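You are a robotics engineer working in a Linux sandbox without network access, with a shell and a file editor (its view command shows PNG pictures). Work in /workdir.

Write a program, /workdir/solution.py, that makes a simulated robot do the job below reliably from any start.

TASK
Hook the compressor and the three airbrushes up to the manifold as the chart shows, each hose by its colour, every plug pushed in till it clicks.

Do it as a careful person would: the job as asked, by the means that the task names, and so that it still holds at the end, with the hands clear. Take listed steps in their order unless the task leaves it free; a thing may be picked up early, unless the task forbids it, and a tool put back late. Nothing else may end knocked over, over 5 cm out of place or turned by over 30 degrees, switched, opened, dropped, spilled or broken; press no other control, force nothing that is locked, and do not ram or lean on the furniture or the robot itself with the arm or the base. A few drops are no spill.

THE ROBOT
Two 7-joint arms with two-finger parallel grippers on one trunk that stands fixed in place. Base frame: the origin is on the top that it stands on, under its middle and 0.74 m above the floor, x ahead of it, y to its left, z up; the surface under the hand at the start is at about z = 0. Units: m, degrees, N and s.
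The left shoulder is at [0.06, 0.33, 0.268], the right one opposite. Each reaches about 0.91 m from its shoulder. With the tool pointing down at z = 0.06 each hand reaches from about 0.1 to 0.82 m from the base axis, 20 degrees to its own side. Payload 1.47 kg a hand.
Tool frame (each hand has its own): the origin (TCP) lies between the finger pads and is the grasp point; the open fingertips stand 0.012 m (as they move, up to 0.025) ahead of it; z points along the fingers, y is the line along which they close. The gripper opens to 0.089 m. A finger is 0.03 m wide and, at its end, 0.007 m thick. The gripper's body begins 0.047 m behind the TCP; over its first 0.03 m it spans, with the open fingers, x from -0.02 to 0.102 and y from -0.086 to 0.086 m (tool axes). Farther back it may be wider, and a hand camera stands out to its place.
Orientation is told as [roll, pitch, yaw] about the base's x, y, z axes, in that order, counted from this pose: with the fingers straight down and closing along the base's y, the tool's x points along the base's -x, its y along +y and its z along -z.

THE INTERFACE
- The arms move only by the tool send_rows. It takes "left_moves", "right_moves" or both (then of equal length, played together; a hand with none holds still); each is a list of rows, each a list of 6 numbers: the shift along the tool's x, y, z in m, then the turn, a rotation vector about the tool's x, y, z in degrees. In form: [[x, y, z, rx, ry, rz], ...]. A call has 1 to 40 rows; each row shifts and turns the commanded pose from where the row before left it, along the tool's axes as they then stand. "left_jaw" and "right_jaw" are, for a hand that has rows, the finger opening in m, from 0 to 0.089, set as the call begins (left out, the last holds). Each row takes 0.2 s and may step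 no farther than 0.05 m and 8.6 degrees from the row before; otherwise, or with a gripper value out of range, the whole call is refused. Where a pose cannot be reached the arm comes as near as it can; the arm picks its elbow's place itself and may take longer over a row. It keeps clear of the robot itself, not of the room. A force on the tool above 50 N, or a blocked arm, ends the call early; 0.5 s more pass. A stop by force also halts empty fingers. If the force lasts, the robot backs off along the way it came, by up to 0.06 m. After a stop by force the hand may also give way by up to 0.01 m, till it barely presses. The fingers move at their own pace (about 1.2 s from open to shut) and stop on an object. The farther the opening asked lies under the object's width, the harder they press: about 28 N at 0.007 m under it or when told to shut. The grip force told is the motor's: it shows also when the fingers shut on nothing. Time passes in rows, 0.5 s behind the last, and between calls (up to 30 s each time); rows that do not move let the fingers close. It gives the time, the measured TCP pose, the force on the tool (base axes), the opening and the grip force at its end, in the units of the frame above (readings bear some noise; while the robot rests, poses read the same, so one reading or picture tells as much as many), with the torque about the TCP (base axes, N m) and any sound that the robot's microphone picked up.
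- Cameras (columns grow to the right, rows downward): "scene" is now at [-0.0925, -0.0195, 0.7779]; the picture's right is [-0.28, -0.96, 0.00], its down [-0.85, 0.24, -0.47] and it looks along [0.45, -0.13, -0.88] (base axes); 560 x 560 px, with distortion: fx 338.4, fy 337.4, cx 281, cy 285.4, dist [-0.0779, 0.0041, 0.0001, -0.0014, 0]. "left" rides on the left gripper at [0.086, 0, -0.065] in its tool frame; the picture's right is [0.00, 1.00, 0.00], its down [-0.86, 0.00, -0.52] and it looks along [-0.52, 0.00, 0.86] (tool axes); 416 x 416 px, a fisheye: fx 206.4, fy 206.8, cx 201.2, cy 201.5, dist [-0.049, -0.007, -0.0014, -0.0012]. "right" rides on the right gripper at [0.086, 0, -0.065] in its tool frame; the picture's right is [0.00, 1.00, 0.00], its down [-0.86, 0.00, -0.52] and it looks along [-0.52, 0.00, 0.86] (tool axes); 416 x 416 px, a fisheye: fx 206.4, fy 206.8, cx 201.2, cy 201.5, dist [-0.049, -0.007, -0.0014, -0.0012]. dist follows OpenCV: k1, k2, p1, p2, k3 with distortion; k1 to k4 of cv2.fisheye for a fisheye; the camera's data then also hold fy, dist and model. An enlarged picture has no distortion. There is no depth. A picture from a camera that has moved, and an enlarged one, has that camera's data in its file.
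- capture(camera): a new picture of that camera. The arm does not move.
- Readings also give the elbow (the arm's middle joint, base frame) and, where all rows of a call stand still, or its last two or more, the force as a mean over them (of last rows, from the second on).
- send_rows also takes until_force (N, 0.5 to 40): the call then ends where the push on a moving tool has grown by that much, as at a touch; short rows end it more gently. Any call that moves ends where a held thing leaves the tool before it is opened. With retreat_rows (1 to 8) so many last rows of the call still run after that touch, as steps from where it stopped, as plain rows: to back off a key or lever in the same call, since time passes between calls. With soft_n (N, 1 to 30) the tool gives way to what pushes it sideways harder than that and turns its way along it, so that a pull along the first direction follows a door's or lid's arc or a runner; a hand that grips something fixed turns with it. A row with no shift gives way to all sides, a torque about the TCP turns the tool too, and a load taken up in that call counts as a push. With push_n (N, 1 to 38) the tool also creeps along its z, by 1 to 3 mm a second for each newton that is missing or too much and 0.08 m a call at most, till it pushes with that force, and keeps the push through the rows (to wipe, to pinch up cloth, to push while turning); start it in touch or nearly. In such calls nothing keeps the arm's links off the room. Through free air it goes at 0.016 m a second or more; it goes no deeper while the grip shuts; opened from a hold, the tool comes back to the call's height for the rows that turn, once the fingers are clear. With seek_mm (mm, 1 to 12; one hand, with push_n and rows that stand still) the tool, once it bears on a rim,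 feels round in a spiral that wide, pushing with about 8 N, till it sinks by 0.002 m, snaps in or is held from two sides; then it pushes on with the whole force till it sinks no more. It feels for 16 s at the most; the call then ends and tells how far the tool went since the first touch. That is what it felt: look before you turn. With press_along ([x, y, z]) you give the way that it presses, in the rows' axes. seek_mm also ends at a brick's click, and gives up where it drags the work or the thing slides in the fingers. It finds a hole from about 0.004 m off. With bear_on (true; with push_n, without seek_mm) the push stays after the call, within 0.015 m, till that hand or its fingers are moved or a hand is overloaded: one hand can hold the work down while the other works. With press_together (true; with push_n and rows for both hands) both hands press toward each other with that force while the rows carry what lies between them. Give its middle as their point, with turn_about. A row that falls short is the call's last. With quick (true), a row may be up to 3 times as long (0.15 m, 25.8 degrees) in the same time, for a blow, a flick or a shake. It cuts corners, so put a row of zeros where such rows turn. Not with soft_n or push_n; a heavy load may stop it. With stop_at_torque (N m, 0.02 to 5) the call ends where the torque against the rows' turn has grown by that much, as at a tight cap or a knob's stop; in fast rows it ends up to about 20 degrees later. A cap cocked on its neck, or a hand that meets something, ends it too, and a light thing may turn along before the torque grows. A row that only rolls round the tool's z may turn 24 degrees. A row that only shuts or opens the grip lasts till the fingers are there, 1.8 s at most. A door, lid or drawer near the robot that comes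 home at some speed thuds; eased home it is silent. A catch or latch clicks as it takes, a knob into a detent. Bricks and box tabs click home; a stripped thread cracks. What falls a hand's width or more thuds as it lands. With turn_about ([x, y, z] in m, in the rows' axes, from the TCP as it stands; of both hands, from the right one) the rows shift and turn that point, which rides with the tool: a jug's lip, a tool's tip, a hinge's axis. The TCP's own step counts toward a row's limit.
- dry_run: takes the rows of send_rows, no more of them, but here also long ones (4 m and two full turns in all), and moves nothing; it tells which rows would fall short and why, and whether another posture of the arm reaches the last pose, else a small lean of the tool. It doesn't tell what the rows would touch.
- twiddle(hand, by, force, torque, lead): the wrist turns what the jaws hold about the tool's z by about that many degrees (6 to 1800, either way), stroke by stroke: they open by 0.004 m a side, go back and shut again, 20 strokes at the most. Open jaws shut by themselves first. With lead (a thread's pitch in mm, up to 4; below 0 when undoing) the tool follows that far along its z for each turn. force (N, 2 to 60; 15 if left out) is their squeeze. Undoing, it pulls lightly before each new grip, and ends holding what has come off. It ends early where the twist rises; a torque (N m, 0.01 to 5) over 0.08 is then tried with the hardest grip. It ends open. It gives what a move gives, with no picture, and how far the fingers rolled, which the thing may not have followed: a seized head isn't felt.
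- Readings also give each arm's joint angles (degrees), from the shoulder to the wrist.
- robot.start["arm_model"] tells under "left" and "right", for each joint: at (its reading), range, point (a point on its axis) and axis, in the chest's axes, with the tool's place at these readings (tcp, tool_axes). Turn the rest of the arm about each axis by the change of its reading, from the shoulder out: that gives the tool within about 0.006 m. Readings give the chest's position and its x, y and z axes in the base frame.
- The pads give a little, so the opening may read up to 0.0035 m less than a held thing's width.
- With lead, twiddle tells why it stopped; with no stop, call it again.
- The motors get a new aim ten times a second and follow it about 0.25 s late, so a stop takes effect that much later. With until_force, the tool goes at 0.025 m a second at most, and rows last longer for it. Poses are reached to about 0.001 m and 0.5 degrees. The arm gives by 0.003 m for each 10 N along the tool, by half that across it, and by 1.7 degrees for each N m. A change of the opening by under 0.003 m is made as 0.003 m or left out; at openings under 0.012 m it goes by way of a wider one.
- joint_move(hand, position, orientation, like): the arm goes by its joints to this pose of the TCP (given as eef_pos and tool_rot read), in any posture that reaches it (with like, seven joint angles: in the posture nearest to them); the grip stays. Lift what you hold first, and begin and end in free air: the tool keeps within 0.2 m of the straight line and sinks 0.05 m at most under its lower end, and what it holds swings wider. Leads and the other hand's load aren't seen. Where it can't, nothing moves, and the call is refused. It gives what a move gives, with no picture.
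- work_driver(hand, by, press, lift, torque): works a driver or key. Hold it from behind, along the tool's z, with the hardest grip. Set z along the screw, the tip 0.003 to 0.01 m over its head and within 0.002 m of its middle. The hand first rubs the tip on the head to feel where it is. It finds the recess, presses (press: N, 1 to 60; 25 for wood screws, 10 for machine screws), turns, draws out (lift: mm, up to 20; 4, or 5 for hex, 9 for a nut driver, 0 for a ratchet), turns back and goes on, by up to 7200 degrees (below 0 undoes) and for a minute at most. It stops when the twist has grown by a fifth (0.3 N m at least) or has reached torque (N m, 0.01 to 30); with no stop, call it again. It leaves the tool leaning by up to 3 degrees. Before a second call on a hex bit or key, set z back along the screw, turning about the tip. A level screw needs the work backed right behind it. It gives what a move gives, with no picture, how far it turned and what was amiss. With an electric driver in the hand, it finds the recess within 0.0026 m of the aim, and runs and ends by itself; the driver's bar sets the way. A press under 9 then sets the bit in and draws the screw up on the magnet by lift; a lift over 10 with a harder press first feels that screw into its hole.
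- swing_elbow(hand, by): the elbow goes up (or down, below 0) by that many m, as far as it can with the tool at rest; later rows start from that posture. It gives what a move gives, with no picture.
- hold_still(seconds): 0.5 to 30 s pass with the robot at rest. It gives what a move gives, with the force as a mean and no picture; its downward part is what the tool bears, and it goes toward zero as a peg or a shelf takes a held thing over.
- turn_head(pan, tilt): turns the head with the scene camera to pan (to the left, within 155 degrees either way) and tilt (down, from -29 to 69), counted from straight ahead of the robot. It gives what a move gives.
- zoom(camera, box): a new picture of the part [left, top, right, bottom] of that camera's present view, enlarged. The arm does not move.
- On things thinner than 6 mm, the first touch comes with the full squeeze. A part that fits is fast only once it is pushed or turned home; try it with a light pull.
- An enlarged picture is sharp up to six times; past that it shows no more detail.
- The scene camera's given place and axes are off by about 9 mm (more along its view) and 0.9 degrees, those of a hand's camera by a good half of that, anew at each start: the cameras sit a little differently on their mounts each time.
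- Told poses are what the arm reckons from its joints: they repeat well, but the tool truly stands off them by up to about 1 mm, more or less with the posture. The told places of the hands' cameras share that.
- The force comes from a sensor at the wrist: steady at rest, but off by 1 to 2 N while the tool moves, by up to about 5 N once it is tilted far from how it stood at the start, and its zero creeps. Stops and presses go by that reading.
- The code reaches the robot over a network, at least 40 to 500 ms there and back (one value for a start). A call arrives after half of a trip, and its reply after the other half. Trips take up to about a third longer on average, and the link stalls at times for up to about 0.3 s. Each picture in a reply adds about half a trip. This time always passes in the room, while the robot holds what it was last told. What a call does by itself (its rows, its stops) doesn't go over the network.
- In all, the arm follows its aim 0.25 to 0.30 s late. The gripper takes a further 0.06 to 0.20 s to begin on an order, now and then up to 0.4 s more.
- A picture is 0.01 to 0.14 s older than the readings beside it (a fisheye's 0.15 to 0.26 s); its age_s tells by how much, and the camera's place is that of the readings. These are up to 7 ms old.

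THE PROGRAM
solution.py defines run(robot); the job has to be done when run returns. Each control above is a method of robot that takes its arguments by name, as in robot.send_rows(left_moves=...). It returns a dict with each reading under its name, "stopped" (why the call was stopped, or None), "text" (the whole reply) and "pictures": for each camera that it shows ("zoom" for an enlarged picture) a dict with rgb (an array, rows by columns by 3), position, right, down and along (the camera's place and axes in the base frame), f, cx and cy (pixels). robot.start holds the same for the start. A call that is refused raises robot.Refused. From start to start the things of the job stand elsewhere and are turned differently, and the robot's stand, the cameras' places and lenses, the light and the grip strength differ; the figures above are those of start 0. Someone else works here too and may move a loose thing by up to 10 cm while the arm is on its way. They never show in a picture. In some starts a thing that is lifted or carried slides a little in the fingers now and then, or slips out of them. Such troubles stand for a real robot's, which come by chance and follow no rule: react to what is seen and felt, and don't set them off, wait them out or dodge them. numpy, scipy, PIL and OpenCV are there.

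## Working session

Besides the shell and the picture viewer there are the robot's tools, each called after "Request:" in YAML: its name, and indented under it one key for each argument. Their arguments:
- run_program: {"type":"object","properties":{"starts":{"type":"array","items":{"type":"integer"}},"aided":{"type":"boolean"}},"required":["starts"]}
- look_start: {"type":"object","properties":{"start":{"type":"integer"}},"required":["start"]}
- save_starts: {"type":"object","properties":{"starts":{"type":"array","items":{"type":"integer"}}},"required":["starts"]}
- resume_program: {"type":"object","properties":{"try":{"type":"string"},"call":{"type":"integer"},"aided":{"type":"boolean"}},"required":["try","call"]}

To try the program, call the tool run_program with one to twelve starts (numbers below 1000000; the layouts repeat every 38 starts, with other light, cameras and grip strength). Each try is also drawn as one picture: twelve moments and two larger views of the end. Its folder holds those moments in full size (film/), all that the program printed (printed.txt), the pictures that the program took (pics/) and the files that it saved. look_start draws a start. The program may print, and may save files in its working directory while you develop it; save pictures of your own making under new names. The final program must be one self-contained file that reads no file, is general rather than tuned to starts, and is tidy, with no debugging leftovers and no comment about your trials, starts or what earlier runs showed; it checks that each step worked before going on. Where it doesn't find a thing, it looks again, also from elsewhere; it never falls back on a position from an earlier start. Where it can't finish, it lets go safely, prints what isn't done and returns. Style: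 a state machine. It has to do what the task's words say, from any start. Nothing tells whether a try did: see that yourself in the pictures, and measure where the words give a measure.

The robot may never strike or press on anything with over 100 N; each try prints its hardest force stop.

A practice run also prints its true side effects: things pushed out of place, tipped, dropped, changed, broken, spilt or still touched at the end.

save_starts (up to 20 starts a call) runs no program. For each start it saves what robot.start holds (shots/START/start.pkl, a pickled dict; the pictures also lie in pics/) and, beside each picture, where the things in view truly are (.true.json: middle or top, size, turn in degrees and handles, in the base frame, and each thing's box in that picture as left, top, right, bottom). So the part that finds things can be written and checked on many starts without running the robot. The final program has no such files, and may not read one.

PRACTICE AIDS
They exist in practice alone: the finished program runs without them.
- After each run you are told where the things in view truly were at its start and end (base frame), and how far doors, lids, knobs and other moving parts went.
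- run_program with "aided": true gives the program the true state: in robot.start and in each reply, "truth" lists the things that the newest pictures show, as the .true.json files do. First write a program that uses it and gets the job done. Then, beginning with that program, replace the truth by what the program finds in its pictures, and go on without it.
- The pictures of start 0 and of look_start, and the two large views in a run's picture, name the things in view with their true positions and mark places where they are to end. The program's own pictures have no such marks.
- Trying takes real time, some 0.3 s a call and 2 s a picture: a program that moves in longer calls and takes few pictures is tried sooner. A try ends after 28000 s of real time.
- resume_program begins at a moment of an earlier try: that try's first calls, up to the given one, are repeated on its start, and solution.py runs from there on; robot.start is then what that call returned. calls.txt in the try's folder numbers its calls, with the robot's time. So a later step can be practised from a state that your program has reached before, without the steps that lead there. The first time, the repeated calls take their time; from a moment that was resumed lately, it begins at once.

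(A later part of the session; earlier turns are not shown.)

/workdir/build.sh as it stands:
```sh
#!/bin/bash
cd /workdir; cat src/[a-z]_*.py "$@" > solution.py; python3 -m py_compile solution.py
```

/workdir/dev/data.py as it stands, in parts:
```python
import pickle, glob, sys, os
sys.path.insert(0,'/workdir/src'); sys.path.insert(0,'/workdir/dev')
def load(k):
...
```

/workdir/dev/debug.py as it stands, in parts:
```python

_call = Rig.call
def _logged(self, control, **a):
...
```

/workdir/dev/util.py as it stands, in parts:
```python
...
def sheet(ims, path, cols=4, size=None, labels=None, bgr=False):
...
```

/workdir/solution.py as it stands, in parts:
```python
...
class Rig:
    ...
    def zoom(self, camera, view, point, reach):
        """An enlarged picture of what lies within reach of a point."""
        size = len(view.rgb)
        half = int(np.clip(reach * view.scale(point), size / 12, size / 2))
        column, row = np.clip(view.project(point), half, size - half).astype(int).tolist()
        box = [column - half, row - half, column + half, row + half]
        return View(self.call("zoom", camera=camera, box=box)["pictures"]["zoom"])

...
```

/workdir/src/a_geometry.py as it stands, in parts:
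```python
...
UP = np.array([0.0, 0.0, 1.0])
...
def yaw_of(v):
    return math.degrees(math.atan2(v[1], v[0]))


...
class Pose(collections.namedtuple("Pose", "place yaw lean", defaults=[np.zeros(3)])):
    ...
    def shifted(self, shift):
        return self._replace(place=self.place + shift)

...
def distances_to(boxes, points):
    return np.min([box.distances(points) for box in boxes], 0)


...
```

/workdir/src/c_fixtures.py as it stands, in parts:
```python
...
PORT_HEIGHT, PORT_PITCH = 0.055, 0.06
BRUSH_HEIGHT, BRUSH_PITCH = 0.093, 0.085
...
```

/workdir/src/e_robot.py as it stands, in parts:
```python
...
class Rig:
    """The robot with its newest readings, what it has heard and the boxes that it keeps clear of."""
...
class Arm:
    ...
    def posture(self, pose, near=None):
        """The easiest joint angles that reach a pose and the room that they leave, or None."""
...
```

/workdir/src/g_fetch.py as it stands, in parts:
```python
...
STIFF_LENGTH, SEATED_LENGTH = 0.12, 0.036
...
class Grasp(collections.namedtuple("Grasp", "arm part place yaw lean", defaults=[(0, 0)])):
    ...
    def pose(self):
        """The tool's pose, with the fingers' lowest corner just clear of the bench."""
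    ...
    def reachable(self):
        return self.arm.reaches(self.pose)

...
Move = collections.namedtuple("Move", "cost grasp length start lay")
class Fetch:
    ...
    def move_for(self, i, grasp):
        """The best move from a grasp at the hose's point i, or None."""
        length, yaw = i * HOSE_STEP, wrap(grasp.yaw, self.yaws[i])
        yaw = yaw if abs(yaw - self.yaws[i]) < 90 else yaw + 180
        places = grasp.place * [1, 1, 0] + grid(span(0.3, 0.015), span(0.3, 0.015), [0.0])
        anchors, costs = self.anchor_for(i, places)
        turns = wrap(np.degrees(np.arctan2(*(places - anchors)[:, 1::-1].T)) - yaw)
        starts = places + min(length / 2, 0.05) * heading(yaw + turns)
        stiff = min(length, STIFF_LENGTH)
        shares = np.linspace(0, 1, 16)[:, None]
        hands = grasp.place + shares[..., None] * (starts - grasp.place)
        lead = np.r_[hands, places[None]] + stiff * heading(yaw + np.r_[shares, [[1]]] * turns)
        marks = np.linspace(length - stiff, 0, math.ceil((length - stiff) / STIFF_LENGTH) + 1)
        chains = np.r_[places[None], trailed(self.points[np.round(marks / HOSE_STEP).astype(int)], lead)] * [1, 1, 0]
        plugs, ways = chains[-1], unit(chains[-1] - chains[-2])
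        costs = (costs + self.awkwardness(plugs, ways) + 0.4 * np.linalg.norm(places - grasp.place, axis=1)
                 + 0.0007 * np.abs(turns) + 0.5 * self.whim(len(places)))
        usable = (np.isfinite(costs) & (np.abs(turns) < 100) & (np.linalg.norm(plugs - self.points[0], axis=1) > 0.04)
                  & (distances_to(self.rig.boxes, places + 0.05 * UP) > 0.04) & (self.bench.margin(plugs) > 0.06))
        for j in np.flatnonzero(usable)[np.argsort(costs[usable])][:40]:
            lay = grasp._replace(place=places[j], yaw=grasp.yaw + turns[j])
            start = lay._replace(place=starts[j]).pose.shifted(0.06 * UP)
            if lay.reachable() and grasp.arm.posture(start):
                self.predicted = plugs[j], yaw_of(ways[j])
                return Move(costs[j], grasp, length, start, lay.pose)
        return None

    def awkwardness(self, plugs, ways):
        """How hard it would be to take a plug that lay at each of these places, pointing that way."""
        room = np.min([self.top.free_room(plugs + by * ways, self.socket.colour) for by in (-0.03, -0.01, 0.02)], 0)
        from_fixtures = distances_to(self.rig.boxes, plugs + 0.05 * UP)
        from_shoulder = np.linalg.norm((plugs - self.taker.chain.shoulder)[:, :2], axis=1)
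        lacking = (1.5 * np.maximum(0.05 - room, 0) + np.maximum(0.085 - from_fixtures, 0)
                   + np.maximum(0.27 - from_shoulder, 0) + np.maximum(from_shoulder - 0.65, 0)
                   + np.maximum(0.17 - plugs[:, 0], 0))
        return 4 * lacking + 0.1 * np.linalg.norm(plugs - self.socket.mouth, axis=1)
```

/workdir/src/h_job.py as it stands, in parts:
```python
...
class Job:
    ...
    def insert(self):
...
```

View /workdir/v/a.png

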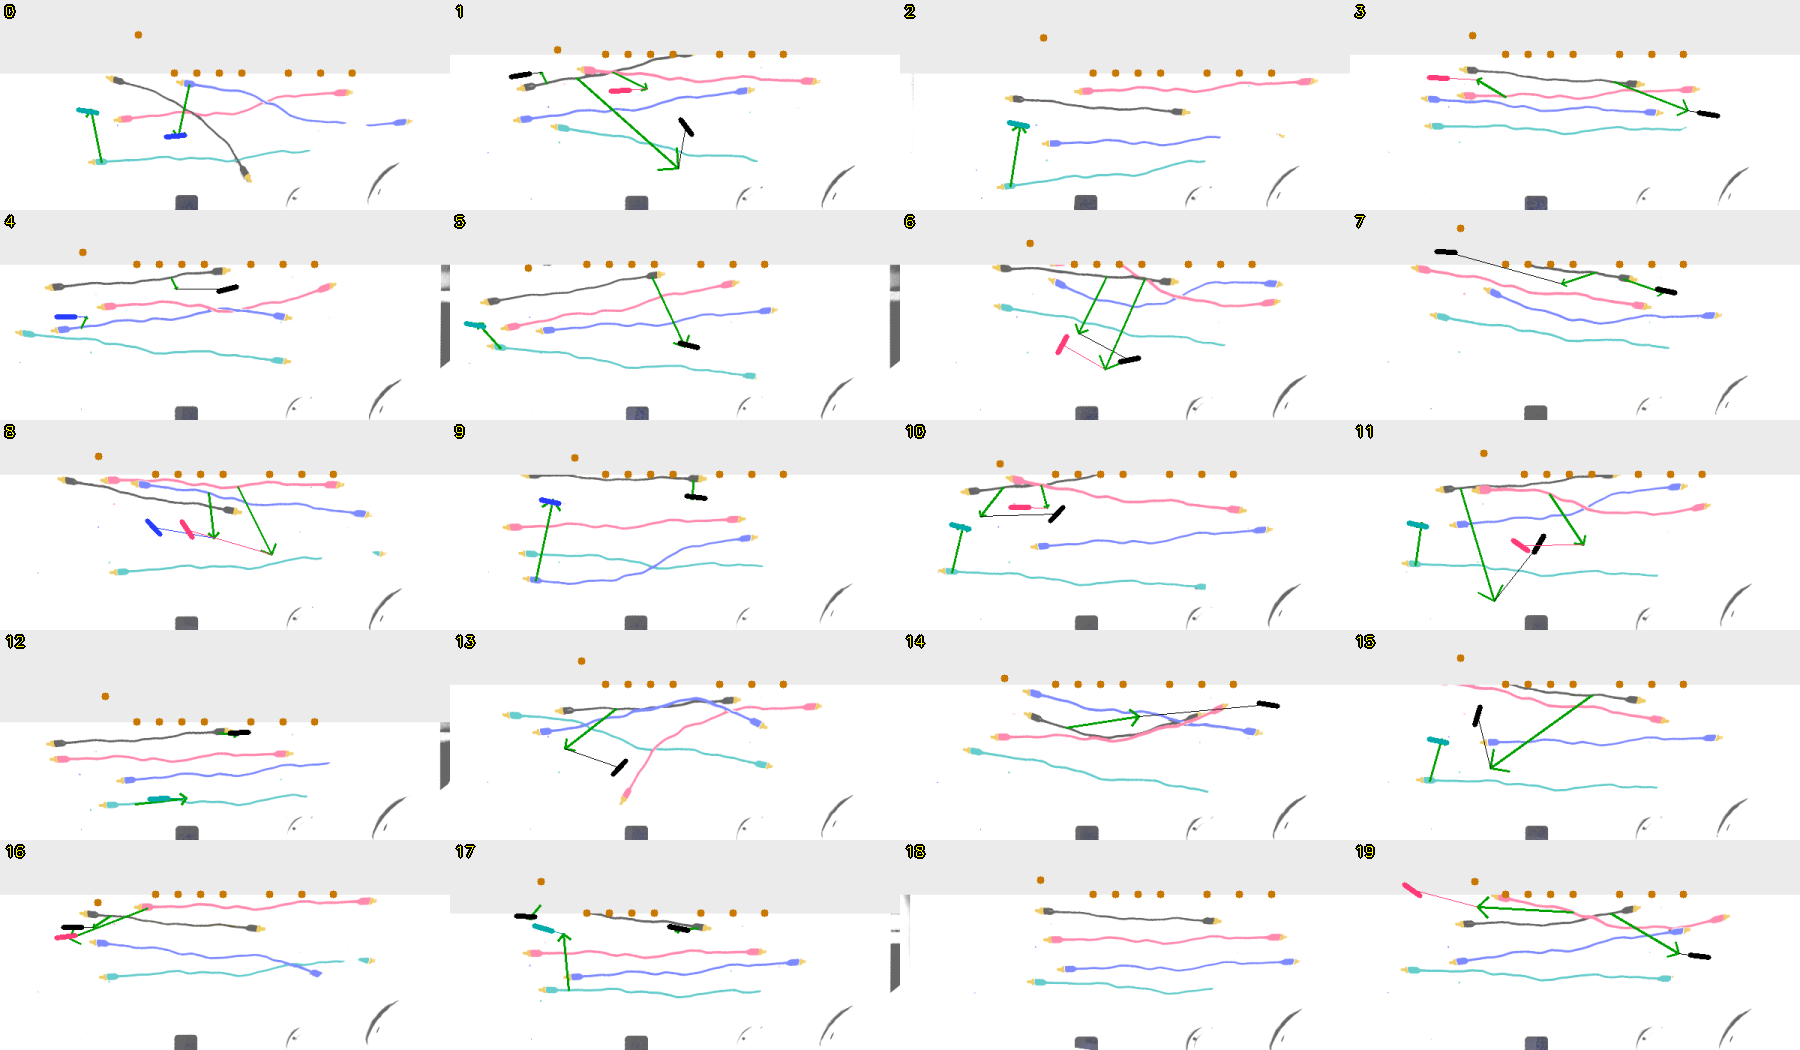

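```bash
cd /workdir && cat > dev/ed.py <<'E'
def sub(path, old, new, count=1):
    path='/workdir/src/'+path if '/' not in path else path
    s=open(path).read(); assert s.count(old)>=1, (path, old); open(path,'w').write(s.replace(old,new,count))
def between(path, a, b, new):
    path='/workdir/src/'+path if '/' not in path else path
    s=open(path).read(); i=s.index(a); j=s.index(b,i); open(path,'w').write(s[:i]+new+s[j:])
E
python3 - <<'E'
import sys; sys.path.insert(0,'/workdir/dev'); from ed import *
g='g_fetch.py'
sub(g,'''                 + 0.0007 * np.abs(turns) + 0.5''','''                 + 0.0007 * np.abs(turns) + 2 * (length > STIFF_LENGTH) * pushed + 0.5''')
sub(g,'''        costs = (costs + self.awk''','''        pushed = np.maximum(((plugs - self.points[0]) * ways).sum(1), 0)
        costs = (costs + self.awk''')
sub(g,'''distances_to(self.rig.boxes, plugs + 0.05 * UP)
''','''np.minimum(*(distances_to(self.rig.boxes, plugs + z * UP) for z in (PORT_HEIGHT, BRUSH_HEIGHT)))
''')
between(g,'''        for j in np.flatnonzero(usable)''','''    def awkwardness''','''        for j in np.flatnonzero(usable)[np.argsort(costs[usable])][:40]:
            lay = grasp._replace(place=places[j], yaw=grasp.yaw + turns[j])
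            start = lay._replace(place=starts[j]).pose.shifted(0.06 * UP)
            if lay.reachable() and grasp.arm.posture(start):
                self.predicted = plugs[j], yaw_of(ways[j])
                return Move(costs[j], grasp, length, start, lay.pose)
        return None

''')
sub(g,'np.maximum(0.085 - from_fixtures, 0)','1.5 * np.maximum(0.08 - from_fixtures, 0)')
sub('/workdir/dev/debug.py','_call = Rig.call','''_print = print
def print(*a):
    line = ' '.join(map(str, a))
    open('log.txt', 'a').write(line + '\\n')
    if line.startswith(('Not done', 'All plugs')): _print(line)

_call = Rig.call''')
E
./build.sh dev/debug.py
```

```text
(no output)
```

Request:
run_program:
  starts: [0,1,5,7,9,14]
  aided: true

```text
start 0: the program ran to its end; ended at 694 s after 658 calls; force stops 4, the hardest at 71 N; side effects: none; picture: runs/016_start0/film.png
truly, at the start (base frame, m): black airbrush hose middle [0.306, -0.003, 0.006]; black hose plug middle [0.404, 0.192, 0.007], turned -17.0 degrees; black hose plug middle [0.151, -0.157, 0.008], turned -64.0 degrees; pink airbrush hose middle [0.333, -0.123, 0.004]; pink hose plug middle [0.299, 0.171, 0.007], turned 7.0 degrees; pink hose plug middle [0.369, -0.417, 0.007], turned 2.0 degrees; blue airbrush hose middle [0.327, -0.283, 0.005]; blue hose plug middle [0.395, 0.005, 0.007], turned -9.0 degrees; blue hose plug middle [0.291, -0.575, 0.007], turned 6.0 degrees; teal airbrush hose middle [0.202, -0.104, 0.003]; teal hose plug middle [0.185, 0.239, 0.007], turned 3.0 degrees; teal hose plug middle [0.219, -0.447, 0.007], turned 3.0 degrees; pink airbrush middle [0.468, -0.27, 0.103], turned -90.0 degrees; blue airbrush middle [0.468, -0.355, 0.103], turned -90.0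 degrees; hook-up chart middle [0.608, -0.23, 0.188], turned -93.0 degrees; teal airbrush middle [0.468, -0.44, 0.103], turned -90.0 degrees
truly, at the end (base frame, m): black airbrush hose middle [0.356, 0.136, 0.044]; black hose plug middle [0.507, 0.156, 0.055], turned -98.0 degrees; black hose plug middle [0.414, 0.035, 0.055], turned 94.0 degrees; pink airbrush hose middle [0.274, -0.191, 0.033]; pink hose plug middle [0.414, -0.085, 0.055], turned 90.0 degrees; pink hose plug middle [0.414, -0.27, 0.093], turned 91.0 degrees; blue airbrush hose middle [0.269, -0.264, 0.037]; blue hose plug middle [0.414, -0.145, 0.055], turned -88.0 degrees; blue hose plug middle [0.414, -0.355, 0.093], turned 91.0 degrees; teal airbrush hose middle [0.269, -0.225, 0.038]; teal hose plug middle [0.414, -0.025, 0.055], turned -87.0 degrees; teal hose plug middle [0.414, -0.44, 0.093], turned 90.0 degrees; teal airbrush middle [0.468, -0.44, 0.103], turned -90.0 degrees; blue airbrush middle [0.468, -0.355, 0.103], turned -90.0 degrees; pink airbrush middle [0.468, -0.27, 0.103], turned -90.0 degrees; hook-up chart middle [0.608, -0.23, 0.188], turned -93.0 degrees
All plugs have clicked in.

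start 1: the program ran to its end; ended at 843 s after 617 calls; force stops 0; side effects: none; picture: runs/016_start1/film.png
truly, at the start (base frame, m): black airbrush hose middle [0.429, 0.076, 0.004]; black hose plug middle [0.384, 0.294, 0.007], turned 12.0 degrees; black hose plug middle [0.475, -0.142, 0.007], turned 12.0 degrees; pink airbrush hose middle [0.412, -0.163, 0.004]; pink hose plug middle [0.43, 0.135, 0.008], turned -13.0 degrees; pink hose plug middle [0.4, -0.461, 0.007], turned -3.0 degrees; blue airbrush hose middle [0.336, 0.008, 0.004]; blue hose plug middle [0.299, 0.304, 0.007], turned 7.0 degrees; blue hose plug middle [0.375, -0.287, 0.007], turned 7.0 degrees; teal airbrush hose middle [0.22, -0.134, 0.003]; teal hose plug middle [0.277, 0.205, 0.007], turned -10.0 degrees; teal hose plug middle [0.163, -0.472, 0.007], turned -10.0 degrees; blue airbrush middle [0.518, -0.305, 0.103], turned -90.0 degrees; pink airbrush middle [0.518, -0.22, 0.103], turned -90.0 degrees; teal airbrush middle [0.518, -0.39, 0.103], turned -90.0 degrees; bench compressor middle [0.581, 0.221, 0.061], turned -85.0 degrees
truly, at the end (base frame, m): black airbrush hose middle [0.355, 0.143, 0.042]; black hose plug middle [0.475, 0.211, 0.055], turned -86.0 degrees; black hose plug middle [0.464, 0.085, 0.055], turned -90.0 degrees; pink airbrush hose middle [0.321, -0.142, 0.044]; pink hose plug middle [0.464, -0.035, 0.055], turned -91.0 degrees; pink hose plug middle [0.464, -0.22, 0.093], turned -89.0 degrees; blue airbrush hose middle [0.318, -0.203, 0.037]; blue hose plug middle [0.464, -0.095, 0.055], turned -88.0 degrees; blue hose plug middle [0.464, -0.305, 0.093], turned 92.0 degrees; teal airbrush hose middle [0.319, -0.178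, 0.038]; teal hose plug middle [0.464, 0.025, 0.055], turned -88.0 degrees; teal hose plug middle [0.464, -0.39, 0.093], turned 89.0 degrees; teal airbrush middle [0.518, -0.39, 0.103], turned -90.0 degrees; blue airbrush middle [0.518, -0.305, 0.103], turned -90.0 degrees; pink airbrush middle [0.518, -0.22, 0.103], turned -90.0 degrees; bench compressor middle [0.581, 0.221, 0.061], turned -85.0 degrees
solution.py:1128: RuntimeWarning: invalid value encountered in arccos
  bend = np.degrees(np.arccos(unit(places - knees) @ out))
All plugs have clicked in.

start 5: the program ran to its end; ended at 914 s after 848 calls; force stops 0; side effects: none; picture: runs/016_start5/film.png
truly, at the start (base frame, m): black airbrush hose middle [0.408, 0.169, 0.004]; black hose plug middle [0.373, 0.389, 0.007], turned 9.0 degrees; black hose plug middle [0.443, -0.051, 0.007], turned 9.0 degrees; pink airbrush hose middle [0.362, 0.044, 0.004]; pink hose plug middle [0.306, 0.337, 0.007], turned 11.0 degrees; pink hose plug middle [0.419, -0.248, 0.007], turned 11.0 degrees; blue airbrush hose middle [0.322, -0.053, 0.004]; blue hose plug middle [0.297, 0.244, 0.007], turned 5.0 degrees; blue hose plug middle [0.348, -0.35, 0.007], turned 5.0 degrees; teal airbrush hose middle [0.214, 0.032, 0.003]; teal hose plug middle [0.254, 0.373, 0.007], turned -7.0 degrees; teal hose plug middle [0.174, -0.309, 0.007], turned -7.0 degrees; pink airbrush middle [0.518, -0.17, 0.103], turned -90.0 degrees; blue airbrush middle [0.518, -0.255, 0.103], turned -90.0 degrees; teal airbrush middle [0.518, -0.34, 0.103], turned -90.0 degrees; hook-up chart middle [0.664, -0.085, 0.188], turned -92.0 degrees
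truly, at the end (base frame, m): black airbrush hose middle [0.355, 0.236, 0.042]; black hose plug middle [0.456, 0.295, 0.054], turned 66.0 degrees; black hose plug middle [0.464, 0.135, 0.055], turned -87.0 degrees; pink airbrush hose middle [0.321, -0.076, 0.04]; pink hose plug middle [0.464, 0.015, 0.055], turned 90.0 degrees; pink hose plug middle [0.464, -0.17, 0.093], turned -87.0 degrees; blue airbrush hose middle [0.317, -0.152, 0.039]; blue hose plug middle [0.464, -0.045, 0.055], turned -90.0 degrees; blue hose plug middle [0.463, -0.255, 0.093], turned -92.0 degrees; teal airbrush hose middle [0.317, -0.133, 0.042]; teal hose plug middle [0.464, 0.075, 0.055], turned -87.0 degrees; teal hose plug middle [0.464, -0.34, 0.093], turned 90.0 degrees; teal airbrush middle [0.518, -0.34, 0.103], turned -90.0 degrees; bench compressor middle [0.552, 0.249, 0.061], turned -116.0 degrees; blue airbrush middle [0.518, -0.255, 0.103], turned -90.0 degrees; pink airbrush middle [0.518, -0.17, 0.103], turned -90.0 degrees
All plugs have clicked in.

start 7: the program ran to its end; ended at 764 s after 652 calls; force stops 0; side effects: none; picture: runs/016_start7/film.png
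truly, at the start (base frame, m): black airbrush hose middle [0.468, -0.021, 0.004]; black hose plug middle [0.504, 0.199, 0.007], turned -9.0 degrees; black hose plug middle [0.433, -0.242, 0.007], turned -9.0 degrees; pink airbrush hose middle [0.409, 0.015, 0.004]; pink hose plug middle [0.458, 0.309, 0.007], turned -9.0 degrees; pink hose plug middle [0.361, -0.279, 0.007], turned -9.0 degrees; blue airbrush hose middle [0.339, -0.169, 0.004]; blue hose plug middle [0.397, 0.119, 0.007], turned -24.0 degrees; blue hose plug middle [0.336, -0.465, 0.007], turned 1.0 degrees; teal airbrush hose middle [0.283, -0.08, 0.003]; teal hose plug middle [0.332, 0.26, 0.007], turned -11.0 degrees; teal hose plug middle [0.238, -0.42, 0.007], turned -8.0 degrees; pink airbrush middle [0.518, -0.22, 0.103], turned -90.0 degrees; blue airbrush middle [0.518, -0.305, 0.103], turned -90.0 degrees; hook-up chart middle [0.67, -0.114, 0.188], turned -93.0 degrees; teal airbrush middle [0.518, -0.39, 0.103], turned -90.0 degrees
truly, at the end (base frame, m): black airbrush hose middle [0.424, 0.079, 0.048]; black hose plug middle [0.556, 0.194, 0.055], turned 127.0 degrees; black hose plug middle [0.464, 0.085, 0.055], turned 91.0 degrees; pink airbrush hose middle [0.328, -0.102, 0.041]; pink hose plug middle [0.464, -0.034, 0.055], turned -92.0 degrees; pink hose plug middle [0.464, -0.22, 0.093], turned -91.0 degrees; blue airbrush hose middle [0.369, -0.122, 0.046]; blue hose plug middle [0.464, -0.094, 0.055], turned -93.0 degrees; blue hose plug middle [0.464, -0.305, 0.093], turned 90.0 degrees; teal airbrush hose middle [0.321, -0.174, 0.037]; teal hose plug middle [0.464, 0.025, 0.055], turned -87.0 degrees; teal hose plug middle [0.464, -0.39, 0.093], turned 90.0 degrees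; teal airbrush middle [0.518, -0.39, 0.103], turned -90.0 degrees; blue airbrush middle [0.518, -0.305, 0.103], turned -90.0 degrees; pink airbrush middle [0.518, -0.22, 0.103], turned -90.0 degrees
All plugs have clicked in.

start 9: the program ran to its end; ended at 469 s after 405 calls; force stops 0; side effects: none; picture: runs/016_start9/film.png
truly, at the start (base frame, m): black airbrush hose middle [0.464, 0.061, 0.004]; black hose plug middle [0.47, 0.284, 0.007], turned -1.0 degrees; black hose plug middle [0.46, -0.161, 0.007], turned -1.0 degrees; pink airbrush hose middle [0.341, 0.034, 0.004]; pink hose plug middle [0.331, 0.332, 0.007], turned 2.0 degrees; pink hose plug middle [0.352, -0.264, 0.007], turned 2.0 degrees; blue airbrush hose middle [0.23, -0.011, 0.005]; blue hose plug middle [0.191, 0.279, 0.007], turned -8.0 degrees; blue hose plug middle [0.302, -0.297, 0.007], turned 6.0 degrees; teal airbrush hose middle [0.24, -0.052, 0.003]; teal hose plug middle [0.26, 0.29, 0.007], turned -3.0 degrees; teal hose plug middle [0.224, -0.394, 0.007], turned -3.0 degrees; pink airbrush middle [0.518, -0.22, 0.103], turned -90.0 degrees; blue airbrush middle [0.518, -0.305, 0.103], turned -90.0 degrees; teal airbrush middle [0.518, -0.39, 0.103], turned -90.0 degrees; hook-up chart middle [0.648, -0.134, 0.188], turned -90.0 degrees
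truly, at the end (base frame, m): black airbrush hose middle [0.37, 0.124, 0.032]; black hose plug middle [0.504, 0.163, 0.055], turned -76.0 degrees; black hose plug middle [0.464, 0.085, 0.055], turned 92.0 degrees; pink airbrush hose middle [0.292, -0.128, 0.016]; pink hose plug middle [0.464, -0.035, 0.055], turned -90.0 degrees; pink hose plug middle [0.381, -0.33, 0.008], turned 48.0 degrees; blue airbrush hose middle [0.251, -0.142, 0.019]; blue hose plug middle [0.464, -0.095, 0.055], turned -90.0 degrees; blue hose plug middle [0.3, -0.312, 0.007], turned 60.0 degrees; teal airbrush hose middle [0.24, -0.126, 0.013]; teal hose plug middle [0.464, 0.025, 0.055], turned -89.0 degrees; teal hose plug middle [0.232, -0.422, 0.007], turned 14.0 degrees; teal airbrush middle [0.518, -0.39, 0.103], turned -90.0 degrees; blue airbrush middle [0.518, -0.305, 0.103], turned -90.0 degrees; pink airbrush middle [0.518, -0.22, 0.103], turned -90.0 degrees; bench compressor middle [0.611, 0.189, 0.061], turned -76.0 degrees
Not done: no plug has clicked into pink airbrush, blue airbrush, teal airbrush, compressor

start 14: the program ran to its end; ended at 925 s after 723 calls; force stops 0; side effects: none; picture: runs/016_start14/film.png
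truly, at the start (base frame, m): black airbrush hose middle [0.353, -0.072, 0.004]; black hose plug middle [0.385, 0.143, 0.007], turned -21.0 degrees; black hose plug middle [0.386, -0.289, 0.007], turned 17.0 degrees; pink airbrush hose middle [0.343, -0.067, 0.007]; pink hose plug middle [0.331, 0.23, 0.007], turned 1.0 degrees; pink hose plug middle [0.407, -0.353, 0.009], turned 11.0 degrees; blue airbrush hose middle [0.392, -0.147, 0.007]; blue hose plug middle [0.448, 0.145, 0.008], turned 168.0 degrees; blue hose plug middle [0.345, -0.441, 0.007], turned 171.0 degrees; teal airbrush hose middle [0.235, -0.036, 0.003]; teal hose plug middle [0.294, 0.302, 0.007], turned -10.0 degrees; teal hose plug middle [0.177, -0.374, 0.007], turned -10.0 degrees; pink airbrush middle [0.518, -0.22, 0.103], turned -90.0 degrees; blue airbrush middle [0.518, -0.305, 0.103], turned -90.0 degrees; teal airbrush middle [0.518, -0.39, 0.103], turned -90.0 degrees; hook-up chart middle [0.693, -0.174, 0.188], turned -93.0 degrees
truly, at the end (base frame, m): black airbrush hose middle [0.381, 0.115, 0.045]; black hose plug middle [0.485, 0.222, 0.055], turned 71.0 degrees; black hose plug middle [0.464, 0.085, 0.055], turned 93.0 degrees; pink airbrush hose middle [0.33, -0.094, 0.039]; pink hose plug middle [0.464, -0.034, 0.055], turned -92.0 degrees; pink hose plug middle [0.464, -0.22, 0.093], turned -91.0 degrees; blue airbrush hose middle [0.325, -0.212, 0.037]; blue hose plug middle [0.464, -0.095, 0.055], turned 90.0 degrees; blue hose plug middle [0.464, -0.305, 0.093], turned 89.0 degrees; teal airbrush hose middle [0.325, -0.162, 0.042]; teal hose plug middle [0.464, 0.026, 0.055], turned -89.0 degrees; teal hose plug middle [0.464, -0.39, 0.092], turned 94.0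 degrees; teal airbrush middle [0.518, -0.39, 0.103], turned -90.0 degrees; blue airbrush middle [0.518, -0.305, 0.103], turned -90.0 degrees; pink airbrush middle [0.518, -0.22, 0.103], turned -90.0 degrees; bench compressor middle [0.589, 0.2, 0.061], turned -103.0 degrees
All plugs have clicked in.
```

```bash
cd /workdir; for k in 0 9; do echo == $k; grep -v "^    \(fit\|push\)" runs/016_start$k/log.txt | grep -v "plug is in" | cut -c1-230; done
```

```text
== 0
  fetch port 3 [0.395 0.005] 80: right plug l0.01 lean(15, 0) at [ 0.393 -0.006] -100 to [ 0.252 -0.036] -86 -> [ 0.258 -0.028] 94 c0.12 t133
fetch: there is no room for the fingers
  fetch port 3 [0.395 0.005] 81: left plug l0.01 lean(-15, 0) at [ 0.393 -0.006] 81 to [ 0.252 -0.066] 94 -> [ 0.258 -0.028] 94 c0.11 t151
  regrip [0. 0. 0.] 0.009133669362654343
  hold 105 [-26.  15.  -0.] 0.026090146891408497
  fetch port 2 [0.3  0.17] 98: left hose l0.07 lean(0, 0) at [0.31  0.099] 94 to [0.34  0.174] 94 -> [0.336 0.246] 94 c0.11 t331
   [joint_move 356] stopped (left hand): the force on the tool passed its limit at 71 N (the readings are from after the stop); the commanded pose is now the measured one []
inspect: the left arm was stopped: stopped (left hand): the force on the tool passed its limit at 71 N (the readings are from after the stop); the commanded pose is now the measured one
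   [joint_move 357] stopped (left hand): the force on the tool passed its limit at 62 N (the readings are from after the stop); the commanded pose is now the measured one []
inspect: the left arm was stopped: stopped (left hand): the force on the tool passed its limit at 62 N (the readings are from after the stop); the commanded pose is now the measured one
   [joint_move 358] stopped (left hand): the force on the tool passed its limit at 64 N (the readings are from after the stop); the commanded pose is now the measured one []
inspect: the left arm was stopped: stopped (left hand): the force on the tool passed its limit at 64 N (the readings are from after the stop); the commanded pose is now the measured one
   [joint_move 359] stopped (left hand): the force on the tool passed its limit at 62 N (the readings are from after the stop); the commanded pose is now the measured one []
inspect: the left arm was stopped: stopped (left hand): the force on the tool passed its limit at 62 N (the readings are from after the stop); the commanded pose is now the measured one
  fetch port 1 [0.187 0.238] 92: left plug l0.01 lean(15, 0) at [0.187 0.227] 92 to [0.343 0.271] 80 -> [0.339 0.28 ] 80 c0.14 t406
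  fetch pink airbrush [ 0.422 -0.425] -51: right hose l0.07 lean(0, 0) at [ 0.374 -0.371] -47 to [ 0.314 -0.431] -79 -> [ 0.327 -0.502] -79 c0.14 t480
  fetch teal airbrush [ 0.203 -0.424] -56: right plug l0.01 lean(-15, 0) at [ 0.197 -0.415] -56 to [ 0.278 -0.489] -82 -> [ 0.273 -0.498] -82 c0.12 t628
All plugs have clicked in.
== 9
  fetch manifold IN [ 0.46  -0.161] -91: left hose l0.30 lean(0, 15) at [0.465 0.134] 86 to [0.419 0.224] 36 -> [ 0.399 -0.002] -54 c0.33 t42
regrip: the right hand can't reach the plug
regrip: the right hand can't reach the plug
regrip: the right hand can't reach the plug
regrip: the right hand can't reach the plug
regrip: the right hand can't reach the plug
  fetch port 3 [0.193 0.271] 88: left plug l0.01 lean(15, 0) at [0.193 0.26 ] 88 to [0.334 0.245] 88 -> [0.328 0.253] 88 c0.13 t315
regrip: the right hand can't reach the plug
regrip: the right hand can't reach the plug
regrip: the right hand can't reach the plug
regrip: the right hand can't reach the plug
regrip: the right hand can't reach the plug
Not done: no plug has clicked into pink airbrush, blue airbrush, teal airbrush, compressor
```

```bash
cd /workdir && sed -n 335,364p runs/016_start0/calls.txt | cut -c1-120 | tr '\n' ';'; ls runs/016_start0/film; python3 - <<'E'
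import sys; sys.path.insert(0,'dev'); from data import *; from util import *
d='runs/016_start0/pics/'
fs=sorted(f for f in os.listdir(d) if f.endswith('png') and 335<int(f[:3])<400); print(fs)
E
```

```text
335 358.7 s joint_move;336 360.0 s joint_move;337 361.2 s joint_move;338 361.3 s capture;339 361.4 s zoom;340 361.7 s zoom;341 361.8 s zoom;342 361.9 s zoom;343 362.4 s zoom;344 362.5 s zoom;345 362.6 s zoom;346 362.7 s zoom;347 362.8 s zoom;348 364.4 s send_rows;349 365.9 s joint_move;350 367.2 s joint_move;351 367.3 s zoom;352 368.8 s send_rows;353 371.2 s send_rows;354 372.8 s send_rows;355 374.0 s send_rows;356 375.2 s joint_move;357 376.6 s joint_move;358 378.3 s joint_move;359 382.1 s send_rows;360 383.1 s send_rows;361 383.2 s zoom;362 385.2 s send_rows;363 386.6 s send_rows;364 387.8 s send_rows;00_0s.png
01_41s.png
02_80s.png
03_128s.png
04_182s.png
05_244s.png
06_349s.png
07_428s.png
08_480s.png
09_548s.png
10_628s.png
11_694s.png
['341_scene.png', '342_zoom.png', '343_zoom.png', '344_zoom.png', '345_zoom.png', '346_zoom.png', '347_zoom.png', '348_zoom.png', '349_zoom.png', '350_zoom.png', '354_zoom.png', '374_scene.png', '375_zoom.png', '376_zoom.png', '377_zoom.png', '378_zoom.png', '379_zoom.png', '380_zoom.png', '381_zoom.png', '382_zoom.png', '383_zoom.png', '387_zoom.png', '398_zoom.png']
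```

```bash
cd /workdir && for k in 1 5 7 14; do echo == $k; grep -v "^    \(fit\|push\)" runs/016_start$k/log.txt | grep -v "plug is in" | cut -c1-200; done
```

```text
== 1
  fetch manifold IN [ 0.474 -0.143] -78: left hose l0.31 lean(0, 0) at [0.409 0.16 ] 99 to [0.109 0.13 ] 27 -> [0.175 0.027] 4 c0.39 t45
fetch: there is no room for the fingers
  fetch manifold IN [ 0.474 -0.143] -78: left hose l0.31 lean(0, 0) at [0.41 0.16] 98 to [0.11 0.13] 27 -> [0.176 0.027] 4 c0.37 t64
fetch: there is no room for the fingers
  fetch manifold IN [ 0.474 -0.143] -78: left hose l0.31 lean(0, 0) at [0.41 0.16] 98 to [ 0.185 -0.125] 63 -> [ 0.279 -0.129] 36 c0.39 t80
fetch: there is no room for the fingers
  fetch manifold IN [ 0.474 -0.143] -78: left hose l0.39 lean(0, 0) at [0.397 0.239] 104 to [0.322 0.254] 13 -> [0.373 0.034] -45 c0.41 t96
  fetch manifold IN [ 0.42  -0.034] -39: left hose l0.07 lean(0, 0) at [0.367 0.014] 137 to [ 0.307 -0.061] 81 -> [ 0.297 -0.162] -98 c0.05 t135
fetch: there is no room for the fingers
  fetch manifold IN [ 0.42  -0.034] -39: left hose l0.15 lean(0, 0) at [0.303 0.062] 139 to [0.303 0.047] 77 -> [ 0.182 -0.012] -85 c0.06 t157
  regrip [15.  1.  0.] 0.02950000000000002
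  hold 15 [-26.  15.  -0.] 0.03726199864037267
  fetch manifold IN [ 0.368 -0.077] -47: left hose l0.12 lean(0, 0) at [0.288 0.011] 113 to [0.228 0.071] 65 -> [ 0.174 -0.012] -109 c0.08 t504
fetch: there is no room for the fingers
  fetch manifold IN [ 0.368 -0.077] -47: left hose l0.14 lean(0, 0) at [0.285 0.027] 104 to [0.225 0.102] 67 -> [ 0.186 -0.001] -86 c0.09 t524
  fetch teal airbrush [ 0.167 -0.466] -101: right plug l0.01 lean(-15, 0) at [ 0.169 -0.455] -101 to [ 0.265 -0.516] -98 -> [ 0.258 -0.523] -98 c0.11 t746
All plugs have clicked in.
== 5
  fetch manifold IN [ 0.441 -0.052] -82: left hose l0.14 lean(0, 0) at [0.42  0.081] 108 to [0.285 0.081] 74 -> [ 0.252 -0.05 ] -88 c0.20 t33
  fetch manifold IN [ 0.277 -0.053] -92: left hose l0.06 lean(0, 0) at [0.279 0.003] 92 to [0.264 0.063] 74 -> [0.248 0.009] -106 c0.14 t63
pick: there is no room for the fingers
  fetch port 3 [0.296 0.245] 96: left hose l0.06 lean(0, 0) at [0.301 0.189] 94 to [0.376 0.219] 88 -> [0.379 0.275] 88 c0.11 t159
port 3: the plug has come out
  fetch port 2 [0.304 0.34 ] 101: left hose l0.17 lean(0, 0) at [0.338 0.176] 96 to [0.398 0.356] 92 -> [0.368 0.49 ] 163 c0.23 t288
fetch: there is no room for the fingers
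  fetch port 2 [0.304 0.34 ] 101: left hose l0.20 lean(0, 0) at [0.338 0.144] 89 to [0.473 0.384] 84 -> [0.3   0.465] -122 c0.22 t300
  fetch port 2 unseen: left hose l0.09 lean(0, 0) at [0.476 0.374] 80 to [0.431 0.344] 86 -> [0.419 0.447] 89 c0.04 t329
  fetch port 2 unseen: left hose l0.06 lean(0, 0) at [0.445 0.405] 72 to [0.355 0.465] 96 -> [0.5  0.52] 80 c-0.01 t357
  fetch port 1 [0.252 0.376] 85: left plug l0.01 lean(15, 0) at [0.251 0.366] 85 to [0.287 0.485] 82 -> [0.282 0.493] 82 c0.13 t387
  fetch compressor unseen: left hose l0.06 lean(0, 0) at [0.317 0.373] 87 to [0.407 0.358] 81 -> [0.415 0.414] 81 c0.09 t465
  fetch compressor unseen: left hose l0.10 lean(0, 0) at [0.377 0.364] 73 to [0.392 0.304] 71 -> [0.426 0.403] 71 c0.13 t492
fetch: there is no room for the fingers
  fetch compressor unseen: left hose l0.09 lean(0, 0) at [0.382 0.38 ] 68 to [0.397 0.32 ] 71 -> [0.459 0.417] 69 c0.08 t508
  regrip [14. -6.  0.] 0.029500000000000005
  hold 105 [-26.  15.  -0.] 0.03482015204473834
pick: the fingers came down on something 0.0095
  fetch port 2 [0.318 0.313] 84: left hose l0.17 lean(0, -15) at [0.293 0.148] 81 to [0.368 0.074] 76 -> [0.38  0.233] 112 c0.17 t761
  fetch teal airbrush [ 0.185 -0.281] -51: right plug l0.01 lean(-15, 0) at [ 0.178 -0.272] -51 to [ 0.334 -0.331] -80 -> [ 0.329 -0.34 ] -80 c0.15 t840
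All plugs have clicked in.
== 7
  fetch manifold IN [ 0.433 -0.241] -99: right hose l0.09 lean(0, 0) at [ 0.451 -0.154] -100 to [ 0.421 -0.259] -100 -> [ 0.405 -0.346] -100 c0.16 t34
fetch: the right arm finds no way
  fetch manifold IN [ 0.432 -0.242] -106: right hose l0.09 lean(0, 0) at [ 0.45  -0.156] -100 to [ 0.42  -0.261] -102 -> [ 0.402 -0.347] -102 c0.14 t68
fetch: the right arm finds no way
  fetch manifold IN [ 0.43  -0.261] -104: right hose l0.12 lean(0, 0) at [ 0.454 -0.144] -286 to [ 0.424 -0.249] -283 -> [ 0.398 -0.366] -103 c0.20 t100
fetch: the right arm finds no way
  fetch manifold IN [ 0.442 -0.263] -98: right plug l0.01 lean(15, 0) at [ 0.444 -0.252] -98 to [ 0.393 -0.371] -101 -> [ 0.397 -0.35 ] -102 c0.13 t140
  fetch manifold IN [ 0.397 -0.382] -101: right hose l0.07 lean(0, 0) at [ 0.408 -0.312] -94 to [ 0.408 -0.432] -98 -> [ 0.415 -0.518] -96 c0.05 t169
  fetch compressor [ 0.461 -0.059] 82: right hose l0.09 lean(0, 0) at [ 0.448 -0.146] -101 to [ 0.253 -0.071] -71 -> [0.224 0.012] 109 c0.20 t200
  fetch port 3 [0.396 0.121] 66: left plug l0.01 lean(-15, 0) at [0.391 0.111] 66 to [0.385 0.156] 86 -> [0.392 0.164] 86 c0.10 t386
  regrip [0. 0. 0.] 0.018639784970287468
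  hold 15 [-26.  15.  -0.] 0.030785467683525927
All plugs have clicked in.
== 14
  fetch manifold IN [ 0.389 -0.289] -74: left hose l0.36 lean(0, 0) at [0.359 0.058] 70 to [ 0.149 -0.077] 41 -> [ 0.293 -0.193] -15 c0.43 t40
  fetch port 3 [0.417 0.132] 32: left hose l0.06 lean(0, 0) at [0.37  0.102] 32 to [0.385 0.117] 81 -> [0.393 0.172] 81 c0.12 t138
  regrip [0. 0. 0.] 0.02744393669920553
  fetch compressor unseen: right hose l0.06 lean(0, 0) at [ 0.133 -0.028] -203 to [ 0.193 -0.058] -105 -> [ 0.179 -0.112] -105 c0.35 t377
   [joint_move 416]  ['heard: thud']
  fetch compressor [ 0.149 -0.187] -132: right hose l0.06 lean(0, 0) at [ 0.189 -0.148] -134 to [ 0.309 -0.163] -95 -> [ 0.342 -0.219] -88 c0.18 t421
  fetch compressor [ 0.293 -0.232] -86: right plug l0.01 lean(0, 0) at [ 0.292 -0.221] -86 to [ 0.322 -0.191] -87 -> [ 0.322 -0.199] -87 c0.02 t460
  fetch compressor [ 0.323 -0.208] -72: right plug l0.01 lean(0, 0) at [ 0.319 -0.197] -72 to [ 0.364 -0.197] -81 -> [ 0.365 -0.22 ] -84 c0.03 t498
  fetch compressor [ 0.369 -0.21 ] -61: right hose l0.07 lean(0, 0) at [ 0.334 -0.147] -65 to [ 0.319 -0.132] -89 -> [ 0.315 -0.219] -93 c0.03 t532
  regrip [15. -3.  0.] 0.0295
  hold 105 [-26.  15.  -0.] 0.03549614002138313
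  fetch pink airbrush [ 0.251 -0.363] -80: right plug l0.01 lean(-15, 0) at [ 0.249 -0.352] -80 to [ 0.33  -0.411] -81 -> [ 0.325 -0.42 ] -81 c0.10 t755
  fetch teal airbrush [ 0.176 -0.404] -73: right plug l0.01 lean(0, 18) at [ 0.173 -0.393] -73 to [ 0.308 -0.436] -83 -> [ 0.309 -0.446] -83 c0.13 t840
All plugs have clicked in.
```

```bash
cd /workdir && sed -n 312,337p runs/016_start0/calls.txt | cut -c1-120 | tr '\n' ';'; python3 - <<'E'
import sys; sys.path.insert(0,'dev'); from data import *; from util import *
d='runs/016_start0/pics/'
fs=sorted(f for f in os.listdir(d) if f.endswith('png') and 305<int(f[:3])<342); print(fs)
ims=[cv2.imread(d+f) for f in (fs[-2],)]+[cv2.imread('runs/016_start0/film/06_349s.png'),cv2.imread(d+fs[-1])]
sheet(ims,'v/a.png',cols=3,size=560,bgr=True)
E
```

```text
312 332.4 s zoom;313 332.4 s zoom;314 332.7 s zoom;315 332.8 s zoom;316 335.3 s send_rows;317 336.9 s joint_move;318 338.3 s joint_move;319 338.4 s zoom;320 339.6 s send_rows;321 342.1 s send_rows;322 343.5 s send_rows;323 344.5 s send_rows;324 345.6 s joint_move;325 346.8 s joint_move;326 347.6 s send_rows;327 349.4 s send_rows;328 350.7 s send_rows;329 351.9 s send_rows;330 352.9 s send_rows;331 354.4 s send_rows;332 355.5 s joint_move;333 356.6 s joint_move;334 357.7 s joint_move;335 358.7 s joint_move;336 360.0 s joint_move;337 361.2 s joint_move;['341_scene.png']Traceback (most recent call last):
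  File "<stdin>", line 4, in <module>
IndexError: list index out of range
```

View /workdir/v/a.png

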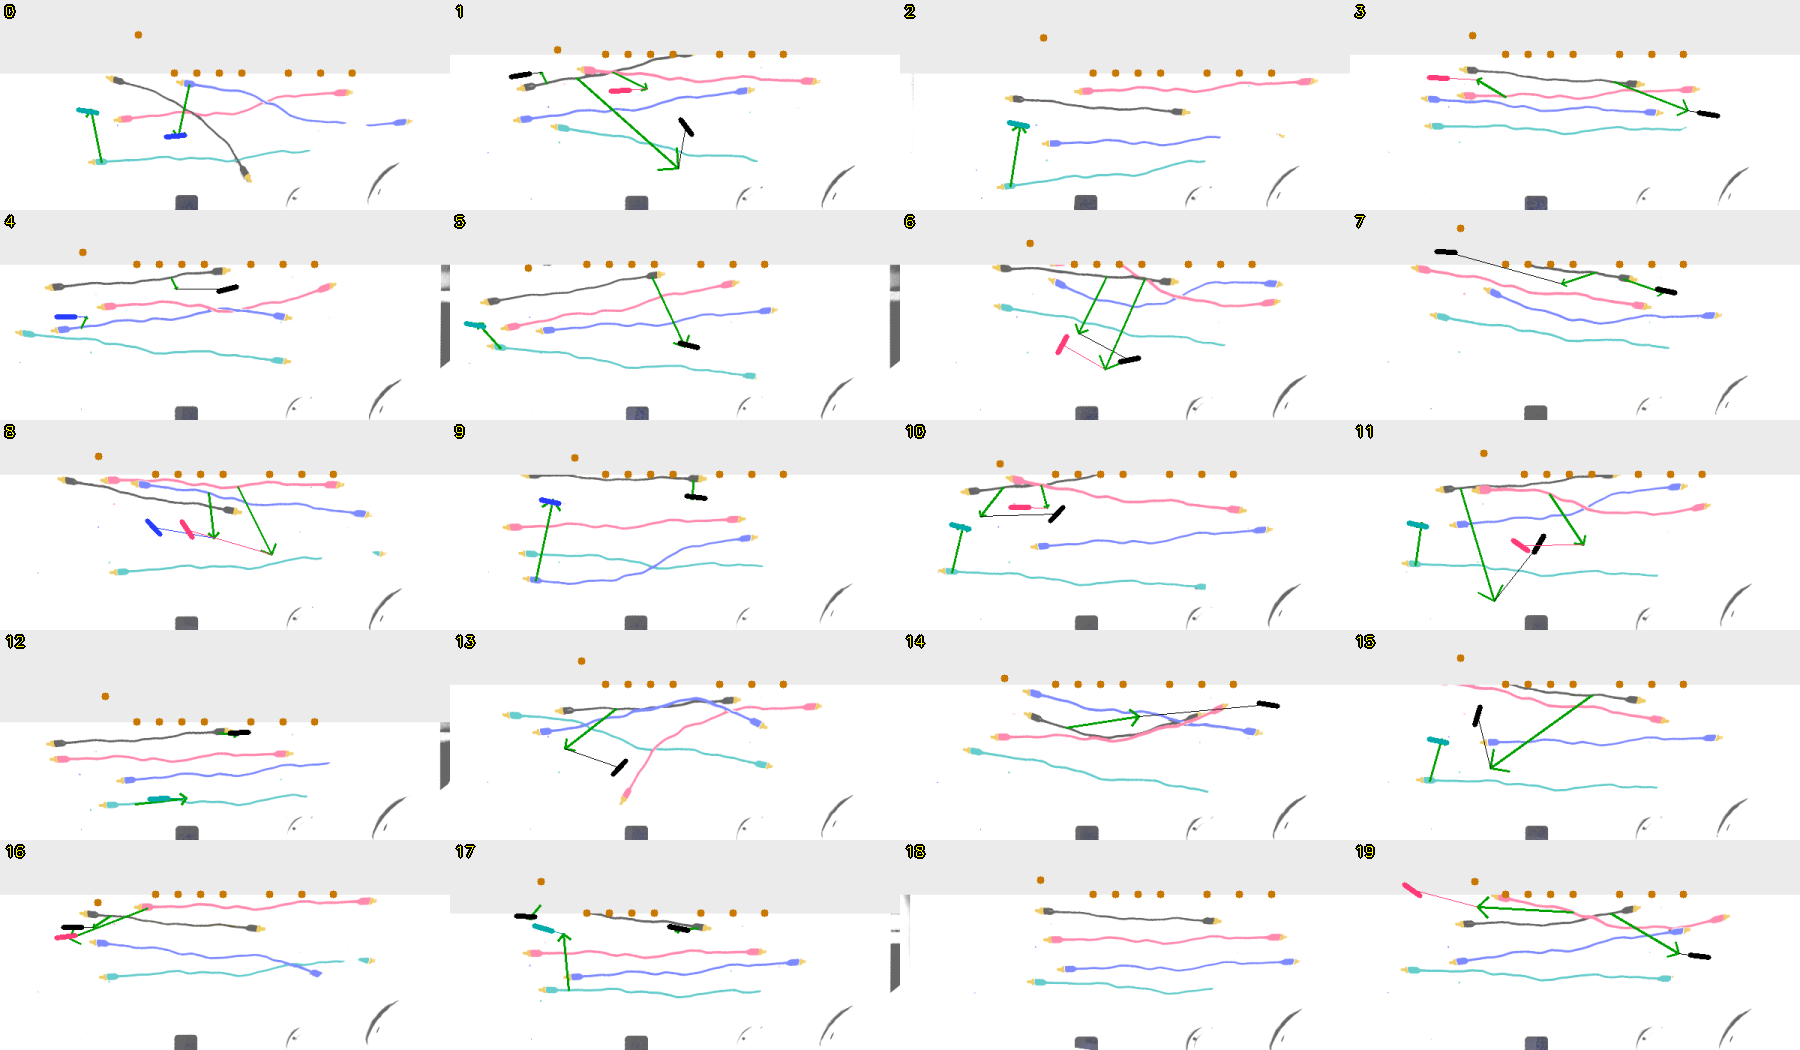

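```bash
cd /workdir && cat > dev/probe.py <<'E'
import numpy as np, cv2
def run(robot):
    s=robot.start
    for h in ('left','right'): print(h,[s[h+'_'+k] for k in ('eef_pos','tool_rot','force','torque','width','joint angles')])
    ims=[robot.capture(camera=c)['pictures'][c]['rgb'] for c in ('scene','left','right')]
    ims.append(robot.zoom(camera='scene',box=[100,110,330,340])['pictures']['zoom']['rgb'])
    cv2.imwrite('probe.png',np.hstack([cv2.resize(i[:,:,::-1],(480,480)) for i in ims]))
E
cp dev/probe.py solution.py
```

```text
(no output)
```

Request:
resume_program:
  try: "016_start0"
  call: 332

```text
start 0: the program ran to its end; ended at 356 s after 4 calls; force stops 1, the hardest at 71 N; side effects: air black hose is still touched; picture: runs/017_start0/film.png
truly, at the start (base frame, m): black airbrush hose middle [0.306, -0.003, 0.006]; black hose plug middle [0.404, 0.192, 0.007], turned -17.0 degrees; black hose plug middle [0.151, -0.157, 0.008], turned -64.0 degrees; pink airbrush hose middle [0.333, -0.123, 0.004]; pink hose plug middle [0.299, 0.171, 0.007], turned 7.0 degrees; pink hose plug middle [0.369, -0.417, 0.007], turned 2.0 degrees; blue airbrush hose middle [0.327, -0.283, 0.005]; blue hose plug middle [0.395, 0.005, 0.007], turned -9.0 degrees; blue hose plug middle [0.291, -0.575, 0.007], turned 6.0 degrees; teal airbrush hose middle [0.202, -0.104, 0.003]; teal hose plug middle [0.185, 0.239, 0.007], turned 3.0 degrees; teal hose plug middle [0.219, -0.447, 0.007], turned 3.0 degrees; pink airbrush middle [0.468, -0.27, 0.103], turned -90.0 degrees; blue airbrush middle [0.468, -0.355, 0.103], turned -90.0 degrees; hook-up chart middle [0.608, -0.23, 0.188], turned -93.0 degrees; teal airbrush middle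 [0.468, -0.44, 0.103], turned -90.0 degrees
truly, at the end (base frame, m): black airbrush hose middle [0.377, 0.153, 0.099]; black hose plug middle [0.509, 0.161, 0.056], turned -103.0 degrees; black hose plug middle [0.414, 0.036, 0.055], turned 85.0 degrees; pink airbrush hose middle [0.354, -0.051, 0.008]; pink hose plug middle [0.331, 0.247, 0.007], turned -172.0 degrees; pink hose plug middle [0.372, -0.349, 0.007], turned 1.0 degrees; blue airbrush hose middle [0.277, -0.346, 0.015]; blue hose plug middle [0.414, -0.145, 0.055], turned -90.0 degrees; blue hose plug middle [0.288, -0.63, 0.007], turned 8.0 degrees; teal airbrush hose middle [0.202, -0.104, 0.003]; teal hose plug middle [0.185, 0.239, 0.007], turned 3.0 degrees; teal hose plug middle [0.219, -0.447, 0.007], turned 3.0 degrees; teal airbrush middle [0.468, -0.44, 0.103], turned -90.0 degrees; blue airbrush middle [0.468, -0.355, 0.103], turned -90.0 degrees; bench compressor middle [0.613, 0.142, 0.061], turned -100.0 degrees; pink airbrush middle [0.468, -0.27, 0.103], turned -90.0 degrees
left [[0.3381, 0.1887, 0.1677], [-3.8, 3.3, 90.7], [8.0, -14.5, -9.9], [-0.46, -0.28, 0.13], 0.0289, [24.6, -31.3, 1.7, 157.3, 2.8, 49.2, -64.9]]
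right [[0.3309, -0.5193, 0.2902], [-0.1, 0.0, -89.9], [-0.4, 0.4, -0.3], [-0.06, -0.06, 0.01], 0.0296, [-36.8, -29.0, 1.5, 133.9, 0.7, 75.2, -125.8]]
```

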